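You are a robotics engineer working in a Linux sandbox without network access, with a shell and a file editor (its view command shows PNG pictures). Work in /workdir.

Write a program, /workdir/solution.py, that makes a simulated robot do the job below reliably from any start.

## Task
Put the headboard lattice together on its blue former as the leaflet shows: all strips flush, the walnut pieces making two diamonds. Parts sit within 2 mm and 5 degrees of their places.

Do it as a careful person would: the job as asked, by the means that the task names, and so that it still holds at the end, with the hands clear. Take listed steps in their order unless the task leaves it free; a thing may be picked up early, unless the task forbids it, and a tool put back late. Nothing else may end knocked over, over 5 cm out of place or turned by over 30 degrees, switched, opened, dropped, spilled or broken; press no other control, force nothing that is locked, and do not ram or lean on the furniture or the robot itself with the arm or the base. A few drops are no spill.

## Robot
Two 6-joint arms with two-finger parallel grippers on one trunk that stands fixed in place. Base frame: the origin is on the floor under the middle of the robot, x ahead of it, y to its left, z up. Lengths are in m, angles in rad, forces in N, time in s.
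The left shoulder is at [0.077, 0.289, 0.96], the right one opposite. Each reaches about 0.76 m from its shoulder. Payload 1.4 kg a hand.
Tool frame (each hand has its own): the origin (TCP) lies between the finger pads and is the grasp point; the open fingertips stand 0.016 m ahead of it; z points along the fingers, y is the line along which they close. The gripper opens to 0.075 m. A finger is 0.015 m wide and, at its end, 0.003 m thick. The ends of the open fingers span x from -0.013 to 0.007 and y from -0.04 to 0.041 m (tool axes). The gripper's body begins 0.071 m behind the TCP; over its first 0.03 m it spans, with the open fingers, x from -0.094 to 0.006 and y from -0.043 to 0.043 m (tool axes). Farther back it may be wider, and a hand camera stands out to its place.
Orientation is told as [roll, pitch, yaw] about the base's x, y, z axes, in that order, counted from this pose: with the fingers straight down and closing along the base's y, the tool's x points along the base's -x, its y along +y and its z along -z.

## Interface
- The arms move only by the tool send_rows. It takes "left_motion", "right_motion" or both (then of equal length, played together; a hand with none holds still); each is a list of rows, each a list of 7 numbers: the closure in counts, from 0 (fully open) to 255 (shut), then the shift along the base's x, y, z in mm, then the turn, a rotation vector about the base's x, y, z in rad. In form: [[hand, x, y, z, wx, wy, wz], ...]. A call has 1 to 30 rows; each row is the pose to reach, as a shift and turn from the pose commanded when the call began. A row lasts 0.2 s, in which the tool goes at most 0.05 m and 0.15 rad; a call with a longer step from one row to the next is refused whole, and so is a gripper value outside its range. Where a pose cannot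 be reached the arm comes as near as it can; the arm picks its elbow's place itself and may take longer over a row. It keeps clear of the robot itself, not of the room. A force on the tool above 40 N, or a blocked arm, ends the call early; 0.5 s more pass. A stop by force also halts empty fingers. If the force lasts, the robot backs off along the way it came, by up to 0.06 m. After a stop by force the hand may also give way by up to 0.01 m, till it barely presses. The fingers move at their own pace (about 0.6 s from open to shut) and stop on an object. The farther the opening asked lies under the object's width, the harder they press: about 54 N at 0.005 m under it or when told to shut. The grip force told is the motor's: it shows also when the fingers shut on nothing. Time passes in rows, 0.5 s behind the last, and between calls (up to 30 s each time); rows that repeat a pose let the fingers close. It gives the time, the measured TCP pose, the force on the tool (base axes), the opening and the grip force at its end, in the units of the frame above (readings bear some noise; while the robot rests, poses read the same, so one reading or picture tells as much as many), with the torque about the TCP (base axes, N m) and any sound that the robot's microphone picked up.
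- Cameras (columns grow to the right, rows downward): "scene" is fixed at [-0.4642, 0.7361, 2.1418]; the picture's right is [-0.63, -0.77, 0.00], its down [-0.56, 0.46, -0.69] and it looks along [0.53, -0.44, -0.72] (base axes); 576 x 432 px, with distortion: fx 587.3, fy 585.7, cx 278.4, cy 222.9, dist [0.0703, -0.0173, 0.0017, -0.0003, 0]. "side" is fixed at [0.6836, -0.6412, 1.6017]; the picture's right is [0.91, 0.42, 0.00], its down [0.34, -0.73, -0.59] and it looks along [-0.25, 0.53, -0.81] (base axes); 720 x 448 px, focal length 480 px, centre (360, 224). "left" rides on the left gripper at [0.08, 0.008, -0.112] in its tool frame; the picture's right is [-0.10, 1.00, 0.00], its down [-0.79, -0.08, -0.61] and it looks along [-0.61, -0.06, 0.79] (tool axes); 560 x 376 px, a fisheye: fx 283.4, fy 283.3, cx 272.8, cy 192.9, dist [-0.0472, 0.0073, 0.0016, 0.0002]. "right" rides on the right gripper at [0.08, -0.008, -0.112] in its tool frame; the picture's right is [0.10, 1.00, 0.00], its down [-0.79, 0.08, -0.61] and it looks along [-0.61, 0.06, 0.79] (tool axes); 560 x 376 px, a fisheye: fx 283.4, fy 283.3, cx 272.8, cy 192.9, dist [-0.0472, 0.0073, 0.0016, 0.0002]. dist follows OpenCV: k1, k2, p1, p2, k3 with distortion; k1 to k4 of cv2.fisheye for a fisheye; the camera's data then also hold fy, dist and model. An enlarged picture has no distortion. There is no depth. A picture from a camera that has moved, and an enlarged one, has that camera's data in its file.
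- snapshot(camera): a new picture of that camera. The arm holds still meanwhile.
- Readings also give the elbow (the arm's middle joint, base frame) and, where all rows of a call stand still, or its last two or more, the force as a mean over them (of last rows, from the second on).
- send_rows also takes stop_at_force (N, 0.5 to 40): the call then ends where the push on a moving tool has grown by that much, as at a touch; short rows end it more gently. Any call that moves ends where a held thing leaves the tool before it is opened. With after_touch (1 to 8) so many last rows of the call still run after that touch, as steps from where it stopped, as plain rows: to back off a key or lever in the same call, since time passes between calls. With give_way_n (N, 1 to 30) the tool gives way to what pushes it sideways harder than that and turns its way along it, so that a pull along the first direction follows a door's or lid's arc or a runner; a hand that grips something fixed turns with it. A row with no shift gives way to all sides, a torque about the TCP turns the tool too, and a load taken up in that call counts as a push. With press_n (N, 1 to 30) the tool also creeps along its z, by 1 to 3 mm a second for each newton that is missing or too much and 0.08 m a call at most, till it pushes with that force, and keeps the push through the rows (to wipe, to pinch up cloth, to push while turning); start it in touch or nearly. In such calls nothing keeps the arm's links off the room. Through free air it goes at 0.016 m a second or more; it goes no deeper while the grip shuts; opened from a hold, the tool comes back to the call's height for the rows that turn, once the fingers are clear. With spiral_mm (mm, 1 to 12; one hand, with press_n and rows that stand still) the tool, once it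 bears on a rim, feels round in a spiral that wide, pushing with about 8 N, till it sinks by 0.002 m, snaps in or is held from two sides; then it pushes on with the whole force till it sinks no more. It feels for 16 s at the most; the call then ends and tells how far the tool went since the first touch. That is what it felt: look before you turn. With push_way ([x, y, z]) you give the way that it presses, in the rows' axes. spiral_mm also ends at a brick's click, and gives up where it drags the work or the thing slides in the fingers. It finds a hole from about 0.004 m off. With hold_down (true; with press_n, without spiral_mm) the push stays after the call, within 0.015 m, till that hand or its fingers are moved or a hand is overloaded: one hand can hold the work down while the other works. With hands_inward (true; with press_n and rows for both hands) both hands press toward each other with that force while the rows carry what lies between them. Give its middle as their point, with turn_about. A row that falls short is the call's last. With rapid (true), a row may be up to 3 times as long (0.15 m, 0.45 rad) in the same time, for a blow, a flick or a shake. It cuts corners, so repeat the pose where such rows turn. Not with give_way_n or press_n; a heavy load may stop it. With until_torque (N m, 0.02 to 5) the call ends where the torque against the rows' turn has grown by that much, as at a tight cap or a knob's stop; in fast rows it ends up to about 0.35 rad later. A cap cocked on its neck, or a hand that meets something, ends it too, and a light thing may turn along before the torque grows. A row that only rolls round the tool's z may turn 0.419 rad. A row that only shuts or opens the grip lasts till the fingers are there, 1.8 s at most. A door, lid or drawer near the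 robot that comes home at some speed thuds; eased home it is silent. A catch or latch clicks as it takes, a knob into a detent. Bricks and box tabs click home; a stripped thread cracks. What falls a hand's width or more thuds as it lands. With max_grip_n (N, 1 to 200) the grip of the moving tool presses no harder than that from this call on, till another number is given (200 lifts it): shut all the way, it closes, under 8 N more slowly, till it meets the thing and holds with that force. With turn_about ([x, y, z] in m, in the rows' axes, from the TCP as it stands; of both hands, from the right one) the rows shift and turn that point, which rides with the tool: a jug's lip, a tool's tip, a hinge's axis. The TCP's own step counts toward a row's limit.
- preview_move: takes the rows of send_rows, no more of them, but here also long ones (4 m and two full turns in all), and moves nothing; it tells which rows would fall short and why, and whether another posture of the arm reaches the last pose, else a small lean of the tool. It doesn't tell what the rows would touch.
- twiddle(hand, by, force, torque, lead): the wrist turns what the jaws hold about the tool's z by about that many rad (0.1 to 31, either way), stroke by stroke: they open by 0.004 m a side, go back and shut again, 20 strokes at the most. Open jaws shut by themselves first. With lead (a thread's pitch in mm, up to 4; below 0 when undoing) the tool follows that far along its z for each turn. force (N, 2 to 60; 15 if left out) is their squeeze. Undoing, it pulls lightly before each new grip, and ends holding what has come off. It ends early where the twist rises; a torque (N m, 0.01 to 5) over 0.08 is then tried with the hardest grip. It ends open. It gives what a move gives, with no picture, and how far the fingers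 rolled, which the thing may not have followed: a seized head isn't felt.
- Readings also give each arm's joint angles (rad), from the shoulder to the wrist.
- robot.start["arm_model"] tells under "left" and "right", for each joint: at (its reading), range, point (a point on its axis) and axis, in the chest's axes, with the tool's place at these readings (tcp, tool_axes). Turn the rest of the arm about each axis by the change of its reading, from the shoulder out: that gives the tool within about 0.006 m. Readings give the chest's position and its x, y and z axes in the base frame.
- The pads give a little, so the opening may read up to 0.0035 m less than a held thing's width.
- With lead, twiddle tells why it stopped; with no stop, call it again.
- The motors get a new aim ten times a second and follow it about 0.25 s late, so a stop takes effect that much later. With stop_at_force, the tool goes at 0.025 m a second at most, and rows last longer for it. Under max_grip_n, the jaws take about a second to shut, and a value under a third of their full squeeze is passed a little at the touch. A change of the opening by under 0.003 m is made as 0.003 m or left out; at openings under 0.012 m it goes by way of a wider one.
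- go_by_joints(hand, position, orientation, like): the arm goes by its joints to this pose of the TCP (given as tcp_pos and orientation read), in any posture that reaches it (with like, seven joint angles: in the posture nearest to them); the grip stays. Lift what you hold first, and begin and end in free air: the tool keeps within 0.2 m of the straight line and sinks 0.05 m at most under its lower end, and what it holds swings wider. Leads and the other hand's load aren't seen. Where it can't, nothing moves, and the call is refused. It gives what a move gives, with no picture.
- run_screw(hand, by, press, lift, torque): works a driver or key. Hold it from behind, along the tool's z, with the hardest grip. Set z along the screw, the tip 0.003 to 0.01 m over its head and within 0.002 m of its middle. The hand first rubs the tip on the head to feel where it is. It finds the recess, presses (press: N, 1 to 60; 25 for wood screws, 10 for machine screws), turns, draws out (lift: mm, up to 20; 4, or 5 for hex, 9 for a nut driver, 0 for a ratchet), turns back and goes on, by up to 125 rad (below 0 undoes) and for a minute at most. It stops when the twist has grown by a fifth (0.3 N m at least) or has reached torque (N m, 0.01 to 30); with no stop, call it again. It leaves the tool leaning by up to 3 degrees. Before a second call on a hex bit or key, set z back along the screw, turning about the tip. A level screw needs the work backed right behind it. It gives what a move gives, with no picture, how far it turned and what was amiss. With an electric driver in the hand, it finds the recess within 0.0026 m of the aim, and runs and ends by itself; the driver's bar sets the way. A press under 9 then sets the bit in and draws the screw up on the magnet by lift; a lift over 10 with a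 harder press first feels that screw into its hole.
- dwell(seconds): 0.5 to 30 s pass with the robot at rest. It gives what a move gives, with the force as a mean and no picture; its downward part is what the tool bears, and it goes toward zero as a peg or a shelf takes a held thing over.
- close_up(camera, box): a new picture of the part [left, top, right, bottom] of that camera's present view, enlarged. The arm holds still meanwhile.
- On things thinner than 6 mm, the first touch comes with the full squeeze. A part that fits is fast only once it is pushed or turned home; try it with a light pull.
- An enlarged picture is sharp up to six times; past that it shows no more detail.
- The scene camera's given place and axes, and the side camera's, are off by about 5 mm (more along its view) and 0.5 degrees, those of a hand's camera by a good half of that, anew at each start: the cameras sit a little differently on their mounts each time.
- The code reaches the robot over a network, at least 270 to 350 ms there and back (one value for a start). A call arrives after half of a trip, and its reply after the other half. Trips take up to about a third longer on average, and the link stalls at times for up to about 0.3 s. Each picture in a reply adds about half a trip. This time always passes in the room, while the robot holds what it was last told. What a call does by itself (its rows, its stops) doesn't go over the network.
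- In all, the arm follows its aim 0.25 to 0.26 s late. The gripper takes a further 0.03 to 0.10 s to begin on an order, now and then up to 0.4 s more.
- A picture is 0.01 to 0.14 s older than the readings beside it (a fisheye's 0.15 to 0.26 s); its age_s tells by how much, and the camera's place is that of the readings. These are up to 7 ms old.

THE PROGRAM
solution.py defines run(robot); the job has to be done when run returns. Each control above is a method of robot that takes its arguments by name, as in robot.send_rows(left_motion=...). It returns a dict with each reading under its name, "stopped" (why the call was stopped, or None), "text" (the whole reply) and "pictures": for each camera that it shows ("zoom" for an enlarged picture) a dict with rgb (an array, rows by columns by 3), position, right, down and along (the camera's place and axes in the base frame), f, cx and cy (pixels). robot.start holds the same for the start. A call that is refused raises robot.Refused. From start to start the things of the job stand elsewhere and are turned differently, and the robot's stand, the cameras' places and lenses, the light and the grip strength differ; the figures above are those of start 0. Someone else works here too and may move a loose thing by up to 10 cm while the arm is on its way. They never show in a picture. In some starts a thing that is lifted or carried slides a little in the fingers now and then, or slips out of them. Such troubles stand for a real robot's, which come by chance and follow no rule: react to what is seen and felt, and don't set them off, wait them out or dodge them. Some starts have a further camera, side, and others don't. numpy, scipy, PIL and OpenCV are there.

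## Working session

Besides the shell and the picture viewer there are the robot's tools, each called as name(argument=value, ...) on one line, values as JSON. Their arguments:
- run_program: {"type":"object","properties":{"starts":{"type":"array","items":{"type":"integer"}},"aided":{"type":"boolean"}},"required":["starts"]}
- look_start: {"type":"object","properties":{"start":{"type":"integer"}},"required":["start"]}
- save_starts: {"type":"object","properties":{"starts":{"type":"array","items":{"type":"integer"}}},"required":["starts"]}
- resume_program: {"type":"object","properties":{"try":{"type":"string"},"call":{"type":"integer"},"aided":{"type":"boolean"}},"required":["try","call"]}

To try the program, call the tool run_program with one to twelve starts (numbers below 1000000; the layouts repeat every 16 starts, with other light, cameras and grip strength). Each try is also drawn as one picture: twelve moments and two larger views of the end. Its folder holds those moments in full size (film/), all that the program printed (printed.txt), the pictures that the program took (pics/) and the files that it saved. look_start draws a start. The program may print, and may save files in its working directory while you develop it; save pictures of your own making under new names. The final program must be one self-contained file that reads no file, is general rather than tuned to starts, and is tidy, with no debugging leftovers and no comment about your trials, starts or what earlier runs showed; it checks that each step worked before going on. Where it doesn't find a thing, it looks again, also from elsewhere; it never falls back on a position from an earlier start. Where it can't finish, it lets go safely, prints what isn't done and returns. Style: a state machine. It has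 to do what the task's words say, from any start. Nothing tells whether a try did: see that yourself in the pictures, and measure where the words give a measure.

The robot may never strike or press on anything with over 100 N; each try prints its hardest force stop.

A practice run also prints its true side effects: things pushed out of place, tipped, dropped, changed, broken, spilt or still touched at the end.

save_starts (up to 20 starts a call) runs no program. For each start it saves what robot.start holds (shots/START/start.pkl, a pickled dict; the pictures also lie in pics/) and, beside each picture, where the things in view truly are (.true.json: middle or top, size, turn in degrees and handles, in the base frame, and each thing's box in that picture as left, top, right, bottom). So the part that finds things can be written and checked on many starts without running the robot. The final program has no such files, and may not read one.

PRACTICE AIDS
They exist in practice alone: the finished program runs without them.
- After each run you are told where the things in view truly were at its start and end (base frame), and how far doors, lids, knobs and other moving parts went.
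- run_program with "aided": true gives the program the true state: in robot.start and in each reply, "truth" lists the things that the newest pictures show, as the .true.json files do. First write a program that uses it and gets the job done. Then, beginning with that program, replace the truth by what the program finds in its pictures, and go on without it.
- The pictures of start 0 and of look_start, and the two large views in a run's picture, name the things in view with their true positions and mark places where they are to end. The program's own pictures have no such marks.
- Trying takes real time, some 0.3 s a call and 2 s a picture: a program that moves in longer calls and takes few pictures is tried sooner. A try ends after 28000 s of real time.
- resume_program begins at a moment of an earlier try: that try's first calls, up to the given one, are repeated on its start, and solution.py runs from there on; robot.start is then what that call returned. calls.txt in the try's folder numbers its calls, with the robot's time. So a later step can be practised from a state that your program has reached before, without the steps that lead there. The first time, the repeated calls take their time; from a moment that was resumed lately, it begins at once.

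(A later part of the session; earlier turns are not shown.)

run_program(starts=[300001,300002,300003,300004,300005,300007,300008,300009,300011,300012,300013,700018])

```text
start 300001: the program ran to its end; ended at 1592 s after 640 calls; force stops 0; side effects: none; picture: runs/056_start300001/film.png
truly, at the start (base frame, m): long lattice strip middle [0.4, 0.0, 0.749], turned -90.0 degrees; long lattice strip middle [0.441, 0.0, 0.749], turned -90.0 degrees; long lattice strip middle [0.482, 0.0, 0.749], turned -90.0 degrees; short lattice strip middle [0.55, 0.216, 0.749], turned -90.0 degrees; short lattice strip middle [0.55, 0.256, 0.749], turned -90.0 degrees; short lattice strip middle [0.55, 0.296, 0.749], turned -90.0 degrees; short lattice strip middle [0.55, 0.336, 0.749], turned -90.0 degrees; short lattice strip middle [0.55, 0.376, 0.749], turned -90.0 degrees; walnut diagonal middle [0.427, -0.294, 0.749], turned -89.0 degrees; walnut diagonal middle [0.616, -0.344, 0.749], turned 9.0 degrees; walnut diagonal middle [0.49, -0.296, 0.749], turned 0.0 degrees; walnut diagonal middle [0.384, -0.258, 0.749], turned -83.0 degrees; walnut diagonal middle [0.497, -0.373, 0.734], turned -4.0 degrees; walnut diagonal middle [0.448, -0.199, 0.749], turned -9.0 degrees; walnut diagonal middle [0.689, -0.225, 0.749], turned 171.0 degrees; walnut diagonal middle [0.695, -0.296, 0.749], turned 6.0 degrees
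truly, at the end (base frame, m): long lattice strip middle [0.668, 0.003, 0.774], turned -91.0 degrees; long lattice strip middle [0.528, 0.005, 0.774], turned -91.0 degrees; long lattice strip middle [0.599, 0.004, 0.774], turned -91.0 degrees; short lattice strip middle [0.599, 0.074, 0.774], turned -91.0 degrees; short lattice strip middle [0.598, 0.004, 0.774], turned -91.0 degrees; short lattice strip middle [0.6, 0.144, 0.774], turned -91.0 degrees; short lattice strip middle [0.597, -0.066, 0.774], turned -91.0 degrees; short lattice strip middle [0.597, -0.136, 0.774], turned -91.0 degrees; walnut diagonal middle [0.564, -0.031, 0.774], turned 45.0 degrees; walnut diagonal middle [0.566, 0.109, 0.774], turned 45.0 degrees; walnut diagonal middle [0.563, -0.101, 0.774], turned -47.0 degrees; walnut diagonal middle [0.565, 0.039, 0.774], turned -46.0 degrees; walnut diagonal middle [0.634, 0.108, 0.774], turned -47.0 degrees; walnut diagonal middle [0.633, -0.032, 0.774], turned -46.0 degrees; walnut diagonal middle [0.634, 0.038, 0.774], turned -135.0 degrees; walnut diagonal middle [0.631, -0.102, 0.774], turned 45.0 degrees
Could not guide the part into its place: the left arm was stopped: stopped in row 4 (left hand): the held thing left the tool; the commanded pose is now the measured one
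Could not pick a part up: the walnut piece is not in the fingers
Could not guide the part into its place: the walnut piece does not go in
Done: all parts were seen flush in their places.

start 300002: the program ran to its end; ended at 1374 s after 539 calls; force stops 0; side effects: none; picture: runs/056_start300002/film.png
truly, at the start (base frame, m): long lattice strip middle [0.242, -0.059, 0.749], turned 84.0 degrees; long lattice strip middle [0.291, -0.1, 0.749], turned -90.0 degrees; long lattice strip middle [0.332, -0.1, 0.749], turned -90.0 degrees; short lattice strip middle [0.4, 0.116, 0.749], turned -90.0 degrees; short lattice strip middle [0.4, 0.156, 0.749], turned -90.0 degrees; short lattice strip middle [0.4, 0.196, 0.749], turned -90.0 degrees; short lattice strip middle [0.4, 0.236, 0.749], turned -90.0 degrees; short lattice strip middle [0.4, 0.276, 0.749], turned -90.0 degrees; walnut diagonal middle [0.328, -0.326, 0.749], turned -34.0 degrees; walnut diagonal middle [0.241, -0.398, 0.749], turned -141.0 degrees; walnut diagonal middle [0.34, -0.396, 0.749], turned 0.0 degrees; walnut diagonal middle [0.264, -0.481, 0.734], turned 176.0 degrees; walnut diagonal middle [0.547, -0.458, 0.749], turned 127.0 degrees; walnut diagonal middle [0.472, -0.452, 0.749], turned -44.0 degrees; walnut diagonal middle [0.528, -0.318, 0.749], turned 176.0 degrees; walnut diagonal middle [0.233, -0.31, 0.749], turned 161.0 degrees
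truly, at the end (base frame, m): long lattice strip middle [0.391, -0.1, 0.774], turned 90.0 degrees; long lattice strip middle [0.461, -0.1, 0.774], turned -90.0 degrees; long lattice strip middle [0.531, -0.1, 0.774], turned -90.0 degrees; short lattice strip middle [0.461, -0.1, 0.774], turned -90.0 degrees; short lattice strip middle [0.461, 0.04, 0.774], turned -90.0 degrees; short lattice strip middle [0.461, -0.24, 0.774], turned -90.0 degrees; short lattice strip middle [0.461, -0.17, 0.774], turned -90.0 degrees; short lattice strip middle [0.461, -0.03, 0.774], turned -90.0 degrees; walnut diagonal middle [0.496, -0.206, 0.774], turned 45.0 degrees; walnut diagonal middle [0.425, -0.206, 0.774], turned 135.0 degrees; walnut diagonal middle [0.425, -0.136, 0.774], turned 45.0 degrees; walnut diagonal middle [0.495, 0.005, 0.774], turned 135.0 degrees; walnut diagonal middle [0.496, -0.136, 0.774], turned 135.0 degrees; walnut diagonal middle [0.425, -0.065, 0.774], turned -46.0 degrees; walnut diagonal middle [0.425, 0.005, 0.774], turned -134.0 degrees; walnut diagonal middle [0.495, -0.065, 0.774], turned -134.0 degrees
Could not guide the part into its place: the walnut piece does not go in
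Could not guide the part into its place: the walnut piece does not go in
Done: all parts were seen flush in their places.

start 300003: the program ran to its end; ended at 1170 s after 461 calls; force stops 0; side effects: none; picture: runs/056_start300003/film.png
truly, at the start (base frame, m): long lattice strip middle [0.3, -0.05, 0.749], turned -90.0 degrees; long lattice strip middle [0.341, -0.05, 0.749], turned -90.0 degrees; long lattice strip middle [0.382, -0.05, 0.749], turned -90.0 degrees; short lattice strip middle [0.365, 0.172, 0.749], turned -96.0 degrees; short lattice strip middle [0.45, 0.206, 0.749], turned -90.0 degrees; short lattice strip middle [0.45, 0.246, 0.749], turned -90.0 degrees; short lattice strip middle [0.493, 0.28, 0.749], turned 86.0 degrees; short lattice strip middle [0.45, 0.326, 0.749], turned -90.0 degrees; walnut diagonal middle [0.39, -0.266, 0.749], turned 0.0 degrees; walnut diagonal middle [0.39, -0.306, 0.749], turned 0.0 degrees; walnut diagonal middle [0.485, -0.329, 0.749], turned 145.0 degrees; walnut diagonal middle [0.362, -0.399, 0.749], turned 65.0 degrees; walnut diagonal middle [0.51, -0.266, 0.749], turned 0.0 degrees; walnut diagonal middle [0.607, -0.313, 0.749], turned 22.0 degrees; walnut diagonal middle [0.499, -0.398, 0.749], turned -143.0 degrees; walnut diagonal middle [0.279, -0.375, 0.749], turned 16.0 degrees
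truly, at the end (base frame, m): long lattice strip middle [0.441, -0.05, 0.774], turned -90.0 degrees; long lattice strip middle [0.511, -0.05, 0.774], turned -90.0 degrees; long lattice strip middle [0.581, -0.05, 0.774], turned -90.0 degrees; short lattice strip middle [0.511, -0.12, 0.774], turned -90.0 degrees; short lattice strip middle [0.511, 0.09, 0.774], turned -90.0 degrees; short lattice strip middle [0.511, -0.191, 0.774], turned -90.0 degrees; short lattice strip middle [0.511, -0.05, 0.774], turned 90.0 degrees; short lattice strip middle [0.511, 0.019, 0.774], turned -90.0 degrees; walnut diagonal middle [0.545, -0.085, 0.774], turned -46.0 degrees; walnut diagonal middle [0.475, -0.086, 0.774], turned 45.0 degrees; walnut diagonal middle [0.545, -0.156, 0.774], turned -134.0 degrees; walnut diagonal middle [0.475, -0.015, 0.774], turned 135.0 degrees; walnut diagonal middle [0.546, -0.015, 0.774], turned 45.0 degrees; walnut diagonal middle [0.475, -0.156, 0.774], turned -45.0 degrees; walnut diagonal middle [0.475, 0.055, 0.774], turned -135.0 degrees; walnut diagonal middle [0.545, 0.055, 0.774], turned 134.0 degrees
Done: all parts were seen flush in their places.

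start 300004: the program ran to its end; ended at 1389 s after 556 calls; force stops 0; side effects: none; picture: runs/056_start300004/film.png
truly, at the start (base frame, m): long lattice strip middle [0.4, -0.1, 0.749], turned -90.0 degrees; long lattice strip middle [0.441, -0.1, 0.749], turned -90.0 degrees; long lattice strip middle [0.482, -0.1, 0.749], turned -90.0 degrees; short lattice strip middle [0.508, 0.11, 0.749], turned 84.0 degrees; short lattice strip middle [0.55, 0.156, 0.749], turned -90.0 degrees; short lattice strip middle [0.55, 0.196, 0.749], turned -90.0 degrees; short lattice strip middle [0.55, 0.236, 0.749], turned -90.0 degrees; short lattice strip middle [0.55, 0.276, 0.749], turned -90.0 degrees; walnut diagonal middle [0.482, -0.359, 0.749], turned 125.0 degrees; walnut diagonal middle [0.698, -0.448, 0.749], turned 93.0 degrees; walnut diagonal middle [0.409, -0.427, 0.749], turned -16.0 degrees; walnut diagonal middle [0.383, -0.317, 0.749], turned -146.0 degrees; walnut diagonal middle [0.535, -0.359, 0.749], turned 87.0 degrees; walnut diagonal middle [0.61, -0.356, 0.749], turned 0.0 degrees; walnut diagonal middle [0.525, -0.458, 0.749], turned -177.0 degrees; walnut diagonal middle [0.695, -0.341, 0.749], turned 110.0 degrees
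truly, at the end (base frame, m): long lattice strip middle [0.686, -0.092, 0.774], turned -88.0 degrees; long lattice strip middle [0.546, -0.097, 0.774], turned -88.0 degrees; long lattice strip middle [0.616, -0.094, 0.774], turned -88.0 degrees; short lattice strip middle [0.62, -0.234, 0.774], turned 92.0 degrees; short lattice strip middle [0.611, 0.046, 0.774], turned -88.0 degrees; short lattice strip middle [0.614, -0.025, 0.774], turned -88.0 degrees; short lattice strip middle [0.616, -0.095, 0.774], turned -88.0 degrees; short lattice strip middle [0.618, -0.165, 0.774], turned -88.0 degrees; walnut diagonal middle [0.583, -0.131, 0.774], turned -132.0 degrees; walnut diagonal middle [0.647, 0.012, 0.774], turned 136.0 degrees; walnut diagonal middle [0.58, -0.061, 0.774], turned 136.0 degrees; walnut diagonal middle [0.654, -0.198, 0.774], turned -132.0 degrees; walnut diagonal middle [0.585, -0.201, 0.774], turned -44.0 degrees; walnut diagonal middle [0.651, -0.129, 0.774], turned -44.0 degrees; walnut diagonal middle [0.578, 0.009, 0.774], turned -132.0 degrees; walnut diagonal middle [0.649, -0.059, 0.774], turned -133.0 degrees
Could not pick a part up: the short strip is not where it was
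Done: all parts were seen flush in their places.

start 300005: the program ran to its end; ended at 1192 s after 467 calls; force stops 0; side effects: none; picture: runs/056_start300005/film.png
truly, at the start (base frame, m): long lattice strip middle [0.3, -0.15, 0.749], turned -90.0 degrees; long lattice strip middle [0.341, -0.15, 0.749], turned -90.0 degrees; long lattice strip middle [0.382, -0.15, 0.749], turned -90.0 degrees; short lattice strip middle [0.45, 0.066, 0.749], turned -90.0 degrees; short lattice strip middle [0.45, 0.106, 0.749], turned -90.0 degrees; short lattice strip middle [0.45, 0.146, 0.749], turned -90.0 degrees; short lattice strip middle [0.468, 0.196, 0.749], turned 89.0 degrees; short lattice strip middle [0.45, 0.226, 0.749], turned -90.0 degrees; walnut diagonal middle [0.39, -0.366, 0.749], turned 0.0 degrees; walnut diagonal middle [0.39, -0.406, 0.749], turned 0.0 degrees; walnut diagonal middle [0.572, -0.45, 0.749], turned 89.0 degrees; walnut diagonal middle [0.513, -0.541, 0.745], turned 64.0 degrees; walnut diagonal middle [0.51, -0.366, 0.749], turned 0.0 degrees; walnut diagonal middle [0.466, -0.472, 0.749], turned -174.0 degrees; walnut diagonal middle [0.356, -0.464, 0.749], turned 72.0 degrees; walnut diagonal middle [0.269, -0.45, 0.74], turned 41.0 degrees
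truly, at the end (base frame, m): long lattice strip middle [0.441, -0.149, 0.774], turned -90.0 degrees; long lattice strip middle [0.511, -0.149, 0.774], turned -90.0 degrees; long lattice strip middle [0.581, -0.149, 0.774], turned -90.0 degrees; short lattice strip middle [0.511, -0.08, 0.774], turned -90.0 degrees; short lattice strip middle [0.511, -0.15, 0.774], turned -90.0 degrees; short lattice strip middle [0.511, -0.22, 0.774], turned -90.0 degrees; short lattice strip middle [0.511, -0.009, 0.774], turned 90.0 degrees; short lattice strip middle [0.511, -0.29, 0.774], turned -90.0 degrees; walnut diagonal middle [0.546, -0.255, 0.774], turned 45.0 degrees; walnut diagonal middle [0.476, -0.185, 0.774], turned 45.0 degrees; walnut diagonal middle [0.546, -0.185, 0.774], turned 135.0 degrees; walnut diagonal middle [0.546, -0.115, 0.774], turned 45.0 degrees; walnut diagonal middle [0.475, -0.045, 0.774], turned 45.0 degrees; walnut diagonal middle [0.475, -0.255, 0.774], turned 135.0 degrees; walnut diagonal middle [0.475, -0.115, 0.774], turned -45.0 degrees; walnut diagonal middle [0.546, -0.045, 0.774], turned 135.0 degrees
Done: all parts were seen flush in their places.

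start 300007: the program ran to its end; ended at 1356 s after 539 calls; force stops 0; side effects: none; picture: runs/056_start300007/film.png
truly, at the start (base frame, m): long lattice strip middle [0.3, 0.0, 0.749], turned -90.0 degrees; long lattice strip middle [0.341, 0.0, 0.749], turned -90.0 degrees; long lattice strip middle [0.382, 0.0, 0.749], turned -90.0 degrees; short lattice strip middle [0.45, 0.216, 0.749], turned -90.0 degrees; short lattice strip middle [0.45, 0.256, 0.749], turned -90.0 degrees; short lattice strip middle [0.45, 0.296, 0.749], turned -90.0 degrees; short lattice strip middle [0.477, 0.333, 0.749], turned -92.0 degrees; short lattice strip middle [0.45, 0.376, 0.749], turned -90.0 degrees; walnut diagonal middle [0.444, -0.238, 0.749], turned -37.0 degrees; walnut diagonal middle [0.307, -0.254, 0.749], turned -173.0 degrees; walnut diagonal middle [0.34, -0.206, 0.749], turned 171.0 degrees; walnut diagonal middle [0.427, -0.292, 0.749], turned 175.0 degrees; walnut diagonal middle [0.365, -0.368, 0.74], turned -180.0 degrees; walnut diagonal middle [0.532, -0.388, 0.74], turned 147.0 degrees; walnut diagonal middle [0.591, -0.247, 0.749], turned 98.0 degrees; walnut diagonal middle [0.603, -0.363, 0.748], turned 110.0 degrees
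truly, at the end (base frame, m): long lattice strip middle [0.44, 0.001, 0.774], turned -90.0 degrees; long lattice strip middle [0.51, 0.001, 0.774], turned -90.0 degrees; long lattice strip middle [0.58, 0.001, 0.774], turned -90.0 degrees; short lattice strip middle [0.511, 0.141, 0.774], turned -90.0 degrees; short lattice strip middle [0.51, -0.069, 0.774], turned -90.0 degrees; short lattice strip middle [0.51, -0.139, 0.774], turned -90.0 degrees; short lattice strip middle [0.51, 0.001, 0.774], turned -90.0 degrees; short lattice strip middle [0.51, 0.071, 0.774], turned -90.0 degrees; walnut diagonal middle [0.474, -0.105, 0.774], turned -45.0 degrees; walnut diagonal middle [0.545, -0.035, 0.774], turned -45.0 degrees; walnut diagonal middle [0.545, 0.035, 0.774], turned -135.0 degrees; walnut diagonal middle [0.475, -0.034, 0.774], turned -135.0 degrees; walnut diagonal middle [0.475, 0.036, 0.774], turned -45.0 degrees; walnut diagonal middle [0.475, 0.106, 0.774], turned -135.0 degrees; walnut diagonal middle [0.545, 0.106, 0.774], turned 134.0 degrees; walnut diagonal middle [0.545, -0.105, 0.774], turned -135.0 degrees
Could not pick a part up: the walnut piece lies otherwise than it seemed
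Done: all parts were seen flush in their places.

start 300008: the program ran to its end; ended at 1462 s after 547 calls; force stops 0; side effects: none; picture: runs/056_start300008/film.png
truly, at the start (base frame, m): long lattice strip middle [0.35, 0.0, 0.749], turned -90.0 degrees; long lattice strip middle [0.391, 0.0, 0.749], turned -90.0 degrees; long lattice strip middle [0.432, 0.0, 0.749], turned -90.0 degrees; short lattice strip middle [0.438, 0.207, 0.749], turned 95.0 degrees; short lattice strip middle [0.53, 0.249, 0.749], turned -86.0 degrees; short lattice strip middle [0.494, 0.284, 0.749], turned 90.0 degrees; short lattice strip middle [0.5, 0.336, 0.749], turned -90.0 degrees; short lattice strip middle [0.5, 0.376, 0.749], turned -90.0 degrees; walnut diagonal middle [0.444, -0.38, 0.734], turned 167.0 degrees; walnut diagonal middle [0.618, -0.388, 0.74], turned 145.0 degrees; walnut diagonal middle [0.356, -0.326, 0.749], turned 74.0 degrees; walnut diagonal middle [0.644, -0.307, 0.749], turned 120.0 degrees; walnut diagonal middle [0.355, -0.235, 0.749], turned -13.0 degrees; walnut diagonal middle [0.491, -0.237, 0.749], turned 88.0 degrees; walnut diagonal middle [0.458, -0.28, 0.749], turned 85.0 degrees; walnut diagonal middle [0.557, -0.292, 0.749], turned -107.0 degrees
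truly, at the end (base frame, m): long lattice strip middle [0.631, 0.003, 0.774], turned -89.0 degrees; long lattice strip middle [0.491, 0.002, 0.774], turned -89.0 degrees; long lattice strip middle [0.561, 0.003, 0.774], turned -89.0 degrees; short lattice strip middle [0.562, -0.138, 0.774], turned 91.0 degrees; short lattice strip middle [0.561, -0.067, 0.774], turned -89.0 degrees; short lattice strip middle [0.56, 0.003, 0.774], turned 91.0 degrees; short lattice strip middle [0.56, 0.072, 0.774], turned -89.0 degrees; short lattice strip middle [0.559, 0.143, 0.774], turned -89.0 degrees; walnut diagonal middle [0.594, 0.108, 0.774], turned -45.0 degrees; walnut diagonal middle [0.596, -0.102, 0.774], turned -134.0 degrees; walnut diagonal middle [0.525, 0.037, 0.774], turned 135.0 degrees; walnut diagonal middle [0.595, 0.038, 0.774], turned -134.0 degrees; walnut diagonal middle [0.596, -0.032, 0.774], turned -45.0 degrees; walnut diagonal middle [0.524, 0.107, 0.774], turned 46.0 degrees; walnut diagonal middle [0.526, -0.033, 0.774], turned -134.0 degrees; walnut diagonal middle [0.526, -0.103, 0.774], turned 135.0 degrees
Could not guide the part into its place: the short strip does not go in
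Done: all parts were seen flush in their places.

start 300009: the program ran to its end; ended at 1405 s after 561 calls; force stops 0; side effects: none; picture: runs/056_start300009/film.png
truly, at the start (base frame, m): long lattice strip middle [0.35, -0.1, 0.749], turned -90.0 degrees; long lattice strip middle [0.391, -0.1, 0.749], turned -90.0 degrees; long lattice strip middle [0.432, -0.1, 0.749], turned -90.0 degrees; short lattice strip middle [0.462, 0.107, 0.749], turned 95.0 degrees; short lattice strip middle [0.446, 0.163, 0.749], turned -85.0 degrees; short lattice strip middle [0.5, 0.196, 0.749], turned -90.0 degrees; short lattice strip middle [0.5, 0.236, 0.749], turned -90.0 degrees; short lattice strip middle [0.53, 0.275, 0.749], turned 94.0 degrees; walnut diagonal middle [0.469, -0.387, 0.749], turned 35.0 degrees; walnut diagonal middle [0.536, -0.349, 0.749], turned -93.0 degrees; walnut diagonal middle [0.737, -0.402, 0.74], turned -40.0 degrees; walnut diagonal middle [0.338, -0.439, 0.749], turned -143.0 degrees; walnut diagonal middle [0.341, -0.373, 0.749], turned 153.0 degrees; walnut diagonal middle [0.654, -0.394, 0.749], turned -75.0 degrees; walnut diagonal middle [0.338, -0.313, 0.749], turned 29.0 degrees; walnut diagonal middle [0.441, -0.476, 0.734], turned 175.0 degrees
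truly, at the end (base frame, m): long lattice strip middle [0.627, -0.107, 0.774], turned -89.0 degrees; long lattice strip middle [0.487, -0.109, 0.774], turned -89.0 degrees; long lattice strip middle [0.557, -0.108, 0.774], turned -89.0 degrees; short lattice strip middle [0.557, -0.108, 0.774], turned 91.0 degrees; short lattice strip middle [0.559, -0.178, 0.774], turned -89.0 degrees; short lattice strip middle [0.56, -0.248, 0.774], turned -89.0 degrees; short lattice strip middle [0.556, -0.038, 0.774], turned -89.0 degrees; short lattice strip middle [0.554, 0.032, 0.774], turned 91.0 degrees; walnut diagonal middle [0.523, -0.144, 0.774], turned 46.0 degrees; walnut diagonal middle [0.524, -0.213, 0.774], turned 135.0 degrees; walnut diagonal middle [0.59, -0.002, 0.774], turned -45.0 degrees; walnut diagonal middle [0.521, -0.074, 0.774], turned 136.0 degrees; walnut diagonal middle [0.52, -0.004, 0.774], turned -133.0 degrees; walnut diagonal middle [0.593, -0.142, 0.774], turned -44.0 degrees; walnut diagonal middle [0.594, -0.212, 0.774], turned 47.0 degrees; walnut diagonal middle [0.591, -0.073, 0.774], turned -133.0 degrees
Could not guide the part into its place: the walnut piece does not go in
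Could not guide the part into its place: the walnut piece does not go in
Done: all parts were seen flush in their places.

start 300011: the program ran to its end; ended at 1358 s after 576 calls; force stops 0; side effects: none; picture: runs/056_start300011/film.png
truly, at the start (base frame, m): long lattice strip middle [0.404, -0.215, 0.749], turned 87.0 degrees; long lattice strip middle [0.441, -0.05, 0.749], turned -90.0 degrees; long lattice strip middle [0.482, -0.05, 0.749], turned -90.0 degrees; short lattice strip middle [0.55, 0.166, 0.749], turned -90.0 degrees; short lattice strip middle [0.55, 0.206, 0.749], turned -90.0 degrees; short lattice strip middle [0.55, 0.246, 0.749], turned -90.0 degrees; short lattice strip middle [0.55, 0.286, 0.749], turned -90.0 degrees; short lattice strip middle [0.55, 0.326, 0.749], turned -90.0 degrees; walnut diagonal middle [0.49, -0.266, 0.749], turned 0.0 degrees; walnut diagonal middle [0.49, -0.306, 0.749], turned 0.0 degrees; walnut diagonal middle [0.49, -0.346, 0.749], turned 0.0 degrees; walnut diagonal middle [0.486, -0.431, 0.74], turned -179.0 degrees; walnut diagonal middle [0.619, -0.271, 0.749], turned 20.0 degrees; walnut diagonal middle [0.61, -0.306, 0.749], turned 0.0 degrees; walnut diagonal middle [0.61, -0.346, 0.749], turned 0.0 degrees; walnut diagonal middle [0.651, -0.43, 0.739], turned -146.0 degrees
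truly, at the end (base frame, m): long lattice strip middle [0.677, -0.048, 0.774], turned 91.0 degrees; long lattice strip middle [0.537, -0.052, 0.774], turned -89.0 degrees; long lattice strip middle [0.607, -0.05, 0.774], turned -89.0 degrees; short lattice strip middle [0.608, -0.119, 0.774], turned -89.0 degrees; short lattice strip middle [0.61, -0.19, 0.774], turned -89.0 degrees; short lattice strip middle [0.603, 0.09, 0.774], turned -88.0 degrees; short lattice strip middle [0.606, -0.05, 0.774], turned -89.0 degrees; short lattice strip middle [0.605, 0.02, 0.774], turned -88.0 degrees; walnut diagonal middle [0.57, -0.016, 0.774], turned 136.0 degrees; walnut diagonal middle [0.574, -0.155, 0.774], turned -44.0 degrees; walnut diagonal middle [0.64, -0.014, 0.774], turned 47.0 degrees; walnut diagonal middle [0.572, -0.085, 0.774], turned -134.0 degrees; walnut diagonal middle [0.642, -0.084, 0.774], turned -44.0 degrees; walnut diagonal middle [0.568, 0.054, 0.774], turned 47.0 degrees; walnut diagonal middle [0.643, -0.154, 0.774], turned 47.0 degrees; walnut diagonal middle [0.638, 0.056, 0.774], turned -44.0 degrees
Done: all parts were seen flush in their places.

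start 300012: the program ran to its end; ended at 1362 s after 555 calls; force stops 0; side effects: none; picture: runs/056_start300012/film.png
truly, at the start (base frame, m): long lattice strip middle [0.4, 0.05, 0.749], turned -90.0 degrees; long lattice strip middle [0.441, 0.05, 0.749], turned -90.0 degrees; long lattice strip middle [0.482, 0.05, 0.749], turned -90.0 degrees; short lattice strip middle [0.55, 0.266, 0.749], turned -90.0 degrees; short lattice strip middle [0.55, 0.306, 0.749], turned -90.0 degrees; short lattice strip middle [0.55, 0.346, 0.749], turned -90.0 degrees; short lattice strip middle [0.55, 0.386, 0.749], turned -90.0 degrees; short lattice strip middle [0.55, 0.426, 0.749], turned -90.0 degrees; walnut diagonal middle [0.428, -0.135, 0.749], turned 0.0 degrees; walnut diagonal middle [0.502, -0.185, 0.749], turned 43.0 degrees; walnut diagonal middle [0.558, -0.197, 0.749], turned 92.0 degrees; walnut diagonal middle [0.426, -0.244, 0.749], turned 91.0 degrees; walnut diagonal middle [0.615, -0.2, 0.749], turned 47.0 degrees; walnut diagonal middle [0.703, -0.189, 0.749], turned 45.0 degrees; walnut diagonal middle [0.652, -0.29, 0.749], turned 37.0 degrees; walnut diagonal middle [0.555, -0.286, 0.749], turned 29.0 degrees
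truly, at the end (base frame, m): long lattice strip middle [0.677, 0.078, 0.774], turned -89.0 degrees; long lattice strip middle [0.537, 0.075, 0.774], turned -89.0 degrees; long lattice strip middle [0.607, 0.076, 0.774], turned -89.0 degrees; short lattice strip middle [0.609, 0.006, 0.774], turned -89.0 degrees; short lattice strip middle [0.604, 0.216, 0.774], turned -88.0 degrees; short lattice strip middle [0.605, 0.146, 0.774], turned -89.0 degrees; short lattice strip middle [0.607, 0.076, 0.774], turned -89.0 degrees; short lattice strip middle [0.611, -0.064, 0.774], turned -89.0 degrees; walnut diagonal middle [0.571, 0.11, 0.774], turned -44.0 degrees; walnut diagonal middle [0.573, 0.04, 0.774], turned 47.0 degrees; walnut diagonal middle [0.643, 0.042, 0.774], turned -44.0 degrees; walnut diagonal middle [0.644, -0.028, 0.774], turned 47.0 degrees; walnut diagonal middle [0.569, 0.18, 0.774], turned 47.0 degrees; walnut diagonal middle [0.639, 0.182, 0.774], turned 136.0 degrees; walnut diagonal middle [0.641, 0.112, 0.774], turned 47.0 degrees; walnut diagonal middle [0.574, -0.03, 0.774], turned -45.0 degrees
Done: all parts were seen flush in their places.

start 300013: the program ran to its end; ended at 1589 s after 637 calls; force stops 0; side effects: none; picture: runs/056_start300013/film.png
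truly, at the start (base frame, m): long lattice strip middle [0.359, -0.309, 0.749], turned 89.0 degrees; long lattice strip middle [0.391, -0.1, 0.749], turned -90.0 degrees; long lattice strip middle [0.432, -0.1, 0.749], turned -90.0 degrees; short lattice strip middle [0.5, 0.116, 0.749], turned -90.0 degrees; short lattice strip middle [0.5, 0.156, 0.749], turned -90.0 degrees; short lattice strip middle [0.5, 0.196, 0.749], turned -90.0 degrees; short lattice strip middle [0.53, 0.241, 0.749], turned -88.0 degrees; short lattice strip middle [0.5, 0.276, 0.749], turned -90.0 degrees; walnut diagonal middle [0.44, -0.316, 0.749], turned 0.0 degrees; walnut diagonal middle [0.506, -0.348, 0.749], turned -169.0 degrees; walnut diagonal middle [0.43, -0.419, 0.749], turned -174.0 degrees; walnut diagonal middle [0.51, -0.472, 0.734], turned 2.0 degrees; walnut diagonal middle [0.584, -0.375, 0.749], turned -78.0 degrees; walnut diagonal middle [0.653, -0.351, 0.749], turned 136.0 degrees; walnut diagonal middle [0.66, -0.46, 0.743], turned 81.0 degrees; walnut diagonal middle [0.56, -0.436, 0.749], turned 0.0 degrees
truly, at the end (base frame, m): long lattice strip middle [0.641, -0.097, 0.774], turned 91.0 degrees; long lattice strip middle [0.501, -0.098, 0.774], turned -89.0 degrees; long lattice strip middle [0.571, -0.098, 0.774], turned -89.0 degrees; short lattice strip middle [0.571, -0.167, 0.774], turned -89.0 degrees; short lattice strip middle [0.572, -0.237, 0.774], turned -89.0 degrees; short lattice strip middle [0.57, -0.028, 0.774], turned -89.0 degrees; short lattice strip middle [0.57, -0.098, 0.774], turned -89.0 degrees; short lattice strip middle [0.569, 0.042, 0.774], turned -89.0 degrees; walnut diagonal middle [0.536, -0.203, 0.774], turned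 -45.0 degrees; walnut diagonal middle [0.536, -0.133, 0.774], turned -134.0 degrees; walnut diagonal middle [0.534, 0.007, 0.774], turned -134.0 degrees; walnut diagonal middle [0.605, -0.132, 0.774], turned 135.0 degrees; walnut diagonal middle [0.606, -0.202, 0.774], turned 46.0 degrees; walnut diagonal middle [0.605, -0.062, 0.774], turned -134.0 degrees; walnut diagonal middle [0.604, 0.007, 0.774], turned -45.0 degrees; walnut diagonal middle [0.535, -0.063, 0.774], turned -44.0 degrees
Done: all parts were seen flush in their places.

start 700018: the program ran to its end; ended at 1285 s after 502 calls; force stops 0; side effects: none; picture: runs/056_start700018/film.png
truly, at the start (base frame, m): long lattice strip middle [0.242, -0.059, 0.749], turned 84.0 degrees; long lattice strip middle [0.291, -0.1, 0.749], turned -90.0 degrees; long lattice strip middle [0.332, -0.1, 0.749], turned -90.0 degrees; short lattice strip middle [0.4, 0.116, 0.749], turned -90.0 degrees; short lattice strip middle [0.4, 0.156, 0.749], turned -90.0 degrees; short lattice strip middle [0.4, 0.196, 0.749], turned -90.0 degrees; short lattice strip middle [0.4, 0.236, 0.749], turned -90.0 degrees; short lattice strip middle [0.4, 0.276, 0.749], turned -90.0 degrees; walnut diagonal middle [0.328, -0.326, 0.749], turned -34.0 degrees; walnut diagonal middle [0.241, -0.398, 0.749], turned -141.0 degrees; walnut diagonal middle [0.34, -0.396, 0.749], turned 0.0 degrees; walnut diagonal middle [0.264, -0.481, 0.734], turned 176.0 degrees; walnut diagonal middle [0.547, -0.458, 0.749], turned 127.0 degrees; walnut diagonal middle [0.472, -0.452, 0.749], turned -44.0 degrees; walnut diagonal middle [0.528, -0.318, 0.749], turned 176.0 degrees; walnut diagonal middle [0.233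, -0.31, 0.749], turned 161.0 degrees
truly, at the end (base frame, m): long lattice strip middle [0.39, -0.1, 0.774], turned 90.0 degrees; long lattice strip middle [0.46, -0.1, 0.774], turned -90.0 degrees; long lattice strip middle [0.531, -0.1, 0.774], turned -90.0 degrees; short lattice strip middle [0.461, -0.101, 0.774], turned -90.0 degrees; short lattice strip middle [0.461, -0.17, 0.774], turned -90.0 degrees; short lattice strip middle [0.46, 0.04, 0.774], turned -90.0 degrees; short lattice strip middle [0.461, -0.24, 0.774], turned -90.0 degrees; short lattice strip middle [0.46, -0.03, 0.774], turned -90.0 degrees; walnut diagonal middle [0.425, 0.004, 0.774], turned 46.0 degrees; walnut diagonal middle [0.495, -0.136, 0.774], turned 135.0 degrees; walnut diagonal middle [0.425, -0.136, 0.774], turned 45.0 degrees; walnut diagonal middle [0.495, 0.005, 0.774], turned 135.0 degrees; walnut diagonal middle [0.496, -0.205, 0.774], turned -134.0 degrees; walnut diagonal middle [0.425, -0.206, 0.774], turned -45.0 degrees; walnut diagonal middle [0.425, -0.066, 0.774], turned 135.0 degrees; walnut diagonal middle [0.495, -0.065, 0.774], turned -134.0 degrees
Could not pick a part up: the short strip is not where it was
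Could not pick a part up: the short strip is not where it was
Done: all parts were seen flush in their places.
```

```bash
cd /workdir && cmp solution.py final_v10.py && echo same && wc -l solution.py && python3 -m py_compile solution.py && echo compiles && grep -nE "open\(|imread|imwrite|pickle|truth|np\.load|np\.save" solution.py; sed -n 1,40p solution.py; ls -d */ | head -40; cat t52.py | head -60
```

```text
same
2175 solution.py
compiles
"""Puts the headboard lattice together on its blue former.

The order is the leaflet's: three long strips, notches up, into the combs; five short strips, notches down,
across them; then two rows of walnut pieces, which make two diamonds.

Both arms first learn their own errors from the former. Parts are found and measured by fitting their edges
in the hand cameras' pictures, guided into place by touch, and then seen to sit flush. A former that stands
too far off is drawn nearer for the work and pushed back at the end. The Job class is the state machine.
"""
import collections
import contextlib
import enum
import functools
import itertools
import re
import types

import cv2
import numpy as np
from scipy.optimize import least_squares
from scipy.spatial import ConvexHull
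from scipy.spatial.transform import Rotation

MM = 1e-3
DEG = np.pi / 180
X, Y, Z = np.eye(3)


class Trouble(Exception):
    """A step did not work out."""


# ---------------------------------------------------------------- geometry

def rot(vector):
    return cv2.Rodrigues(np.asarray(vector, float))[0]


def rotvec(matrix):
    return Rotation.from_matrix(matrix).as_rotvec()
__pycache__/
dev/
pics/
runs/
shots/
src/
src_v1/
src_v10/
src_v2/
src_v3/
src_v4/
src_v5/
src_v6/
src_v7/
src_v8/
src_v9/
start0/
v/
import numpy as np
from scipy.optimize import least_squares
# x, y (mm) and turn of 3 long, 5 short, 8 walnut parts; all were reported at z 0.774
D={85:"441 -149 -90 511 -149 -90 581 -150 -90 511 -150 -90 511 -80 -90 511 -220 -90 511 -290 90 511 -9 -90 475 -45 45 475 -185 45 546 -185 135 545 -115 46 475 -115 -45 475 -255 135 545 -255 -135 546 -45 135",
86:"644 50 -88 504 45 -88 574 48 -88 569 188 -88 571 117 -88 576 -22 -88 574 48 -88 578 -92 -88 612 -56 47 535 151 48 537 81 -43 609 14 136 539 12 48 542 -59 -44 607 84 -133 605 153 137",
88:"644 -1 -89 504 -3 -89 574 -2 -89 575 -142 91 574 -72 -89 573 -2 91 572 68 -89 571 138 -89 606 104 135 608 33 -134 538 32 136 608 -37 135 610 -107 46 539 -38 -134 536 102 47 540 -108 135",
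89:"635 -103 -89 495 -107 -89 565 -105 -89 565 -105 91 566 -175 -89 568 -245 -89 563 -35 -89 561 35 91 598 -70 47 530 -141 -134 600 -139 -44 532 -211 135 529 -71 136 602 -209 47 527 -1 47 597 1 136",
90:"391 -50 -90 461 -50 -90 531 -50 -90 461 20 -90 461 -120 -90 461 -190 -90 461 90 90 461 -50 -90 496 -155 -135 425 55 45 495 55 -45 425 -85 45 496 -85 -45 425 -155 -45 425 -16 135 496 -15 -135",
91:"680 -47 91 540 -51 -89 610 -49 -89 611 -119 -89 609 -49 -89 606 90 -89 608 21 -89 613 -189 -89 645 -83 -44 575 -85 47 643 -14 47 573 -16 136 647 -153 47 571 55 47 577 -155 -44 641 56 136",
92:"682 74 -89 542 72 -89 612 73 -89 610 213 -89 612 73 -89 613 3 -89 611 142 -89 614 -67 -89 647 38 -45 577 37 46 648 -32 47 575 177 46 576 107 -44 645 178 -45 646 108 46 578 -33 -45",
93:"633 -100 90 493 -100 -90 563 -100 -90 563 -169 -90 563 -239 -90 563 -30 -90 563 -100 -90 563 40 -90 528 -65 -45 528 -204 134 528 5 -134 598 -134 135 598 -204 46 598 -65 -135 598 5 -45 528 -134 45",
94:"646 -99 -90 506 -100 -90 576 -100 -90 576 -100 -90 576 -170 -90 575 -30 -90 575 41 -90 576 -240 -90 540 5 -134 610 -65 46 541 -205 -45 611 -135 135 541 -135 46 540 -65 -45 611 -205 -134 609 5 -46",
95:"441 -100 -90 511 -100 -90 581 -100 -90 511 -100 -90 511 -170 -90 511 -240 90 511 -30 -90 511 41 -90 475 5 45 475 -65 135 546 -205 46 546 -65 -135 546 -135 -45 475 -205 -45 476 -135 45 546 6 -45",
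96:"636 15 -89 496 11 -89 566 13 -89 569 -127 -89 564 83 91 568 -57 -89 566 13 -89 562 153 -89 533 -93 -44 598 119 136 530 47 136 602 -21 136 600 49 -133 603 -91 47 528 117 47 532 -23 47",
97:"681 16 -88 611 14 -88 541 12 -88 606 154 -88 610 14 -88 608 84 -88 615 -126 -88 612 -56 -88 574 48 -43 572 118 47 578 -92 -44 576 -22 47 642 120 -44 646 -19 136 648 -90 -132 644 50 47"}
G=[np.array([(x,0,90) for x in(-70,0,70)]),np.array([(0,y,90) for y in(-140,-70,0,70,140)]),np.array([(35*r,y,45*r*s) for r in(-1,1) for y,s in((-105,1),(-35,-1),(35,1),(105,-1))])]
for st,t in D.items():
    P=np.array(t.split(),float).reshape(16,3)
    def res(v):
        c,s=np.cos(np.radians(v[2])),np.sin(np.radians(v[2])); L=(P[:,:2]-v[:2])@np.array([[c,-s],[s,c]]); out=[]; used=set()
        for i in range(16):
            k=0 if i<3 else 1 if i<8 else 2; j=np.linalg.norm(G[k][:,:2]-L[i],axis=1).argmin(); used.add((k,j))
            out.append([*(L[i]-G[k][j,:2]),(P[i,2]-v[2]-G[k][j,2]+90)%180-90])
        return np.array(out),len(used)
    v=least_squares(lambda v:res(v)[0][:,:2].ravel(),[*P[:3,:2].mean(0),0.]).x; r,n=res(v)
    print(st,'places filled',n,'worst %.1f mm %.1f deg'%(np.hypot(r[:,0],r[:,1]).max(),abs(r[:,2]).max()),'centre',v.round(1))
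```

```bash
cd /workdir && ls runs | tail -30; d=$(ls -d runs/* | tail -1); ls -R $d | head -40
```

```text
051_start83
051_start84
051_start87
052_start83
053_start83
054_start83
055_start85
055_start86
055_start88
055_start89
055_start90
055_start91
055_start92
055_start93
055_start94
055_start95
055_start96
055_start97
056_start300001
056_start300002
056_start300003
056_start300004
056_start300005
056_start300007
056_start300008
056_start300009
056_start300011
056_start300012
056_start300013
056_start700018
runs/056_start700018:
calls.txt
film
film.png
pics
printed.txt
solution.py

runs/056_start700018/film:
00_0s.png
01_45s.png
02_81s.png
03_131s.png
04_190s.png
05_276s.png
06_435s.png
07_613s.png
08_805s.png
09_944s.png
10_1111s.png
11_1285s.png

runs/056_start700018/pics:
000_left.json
000_left.png
000_right.json
000_right.png
000_scene.json
000_scene.png
000_side.json
000_side.png
004_right.json
004_right.png
005_right.json
005_right.png
007_right.json
007_right.png
010_right.json
010_right.png
012_right.json
```

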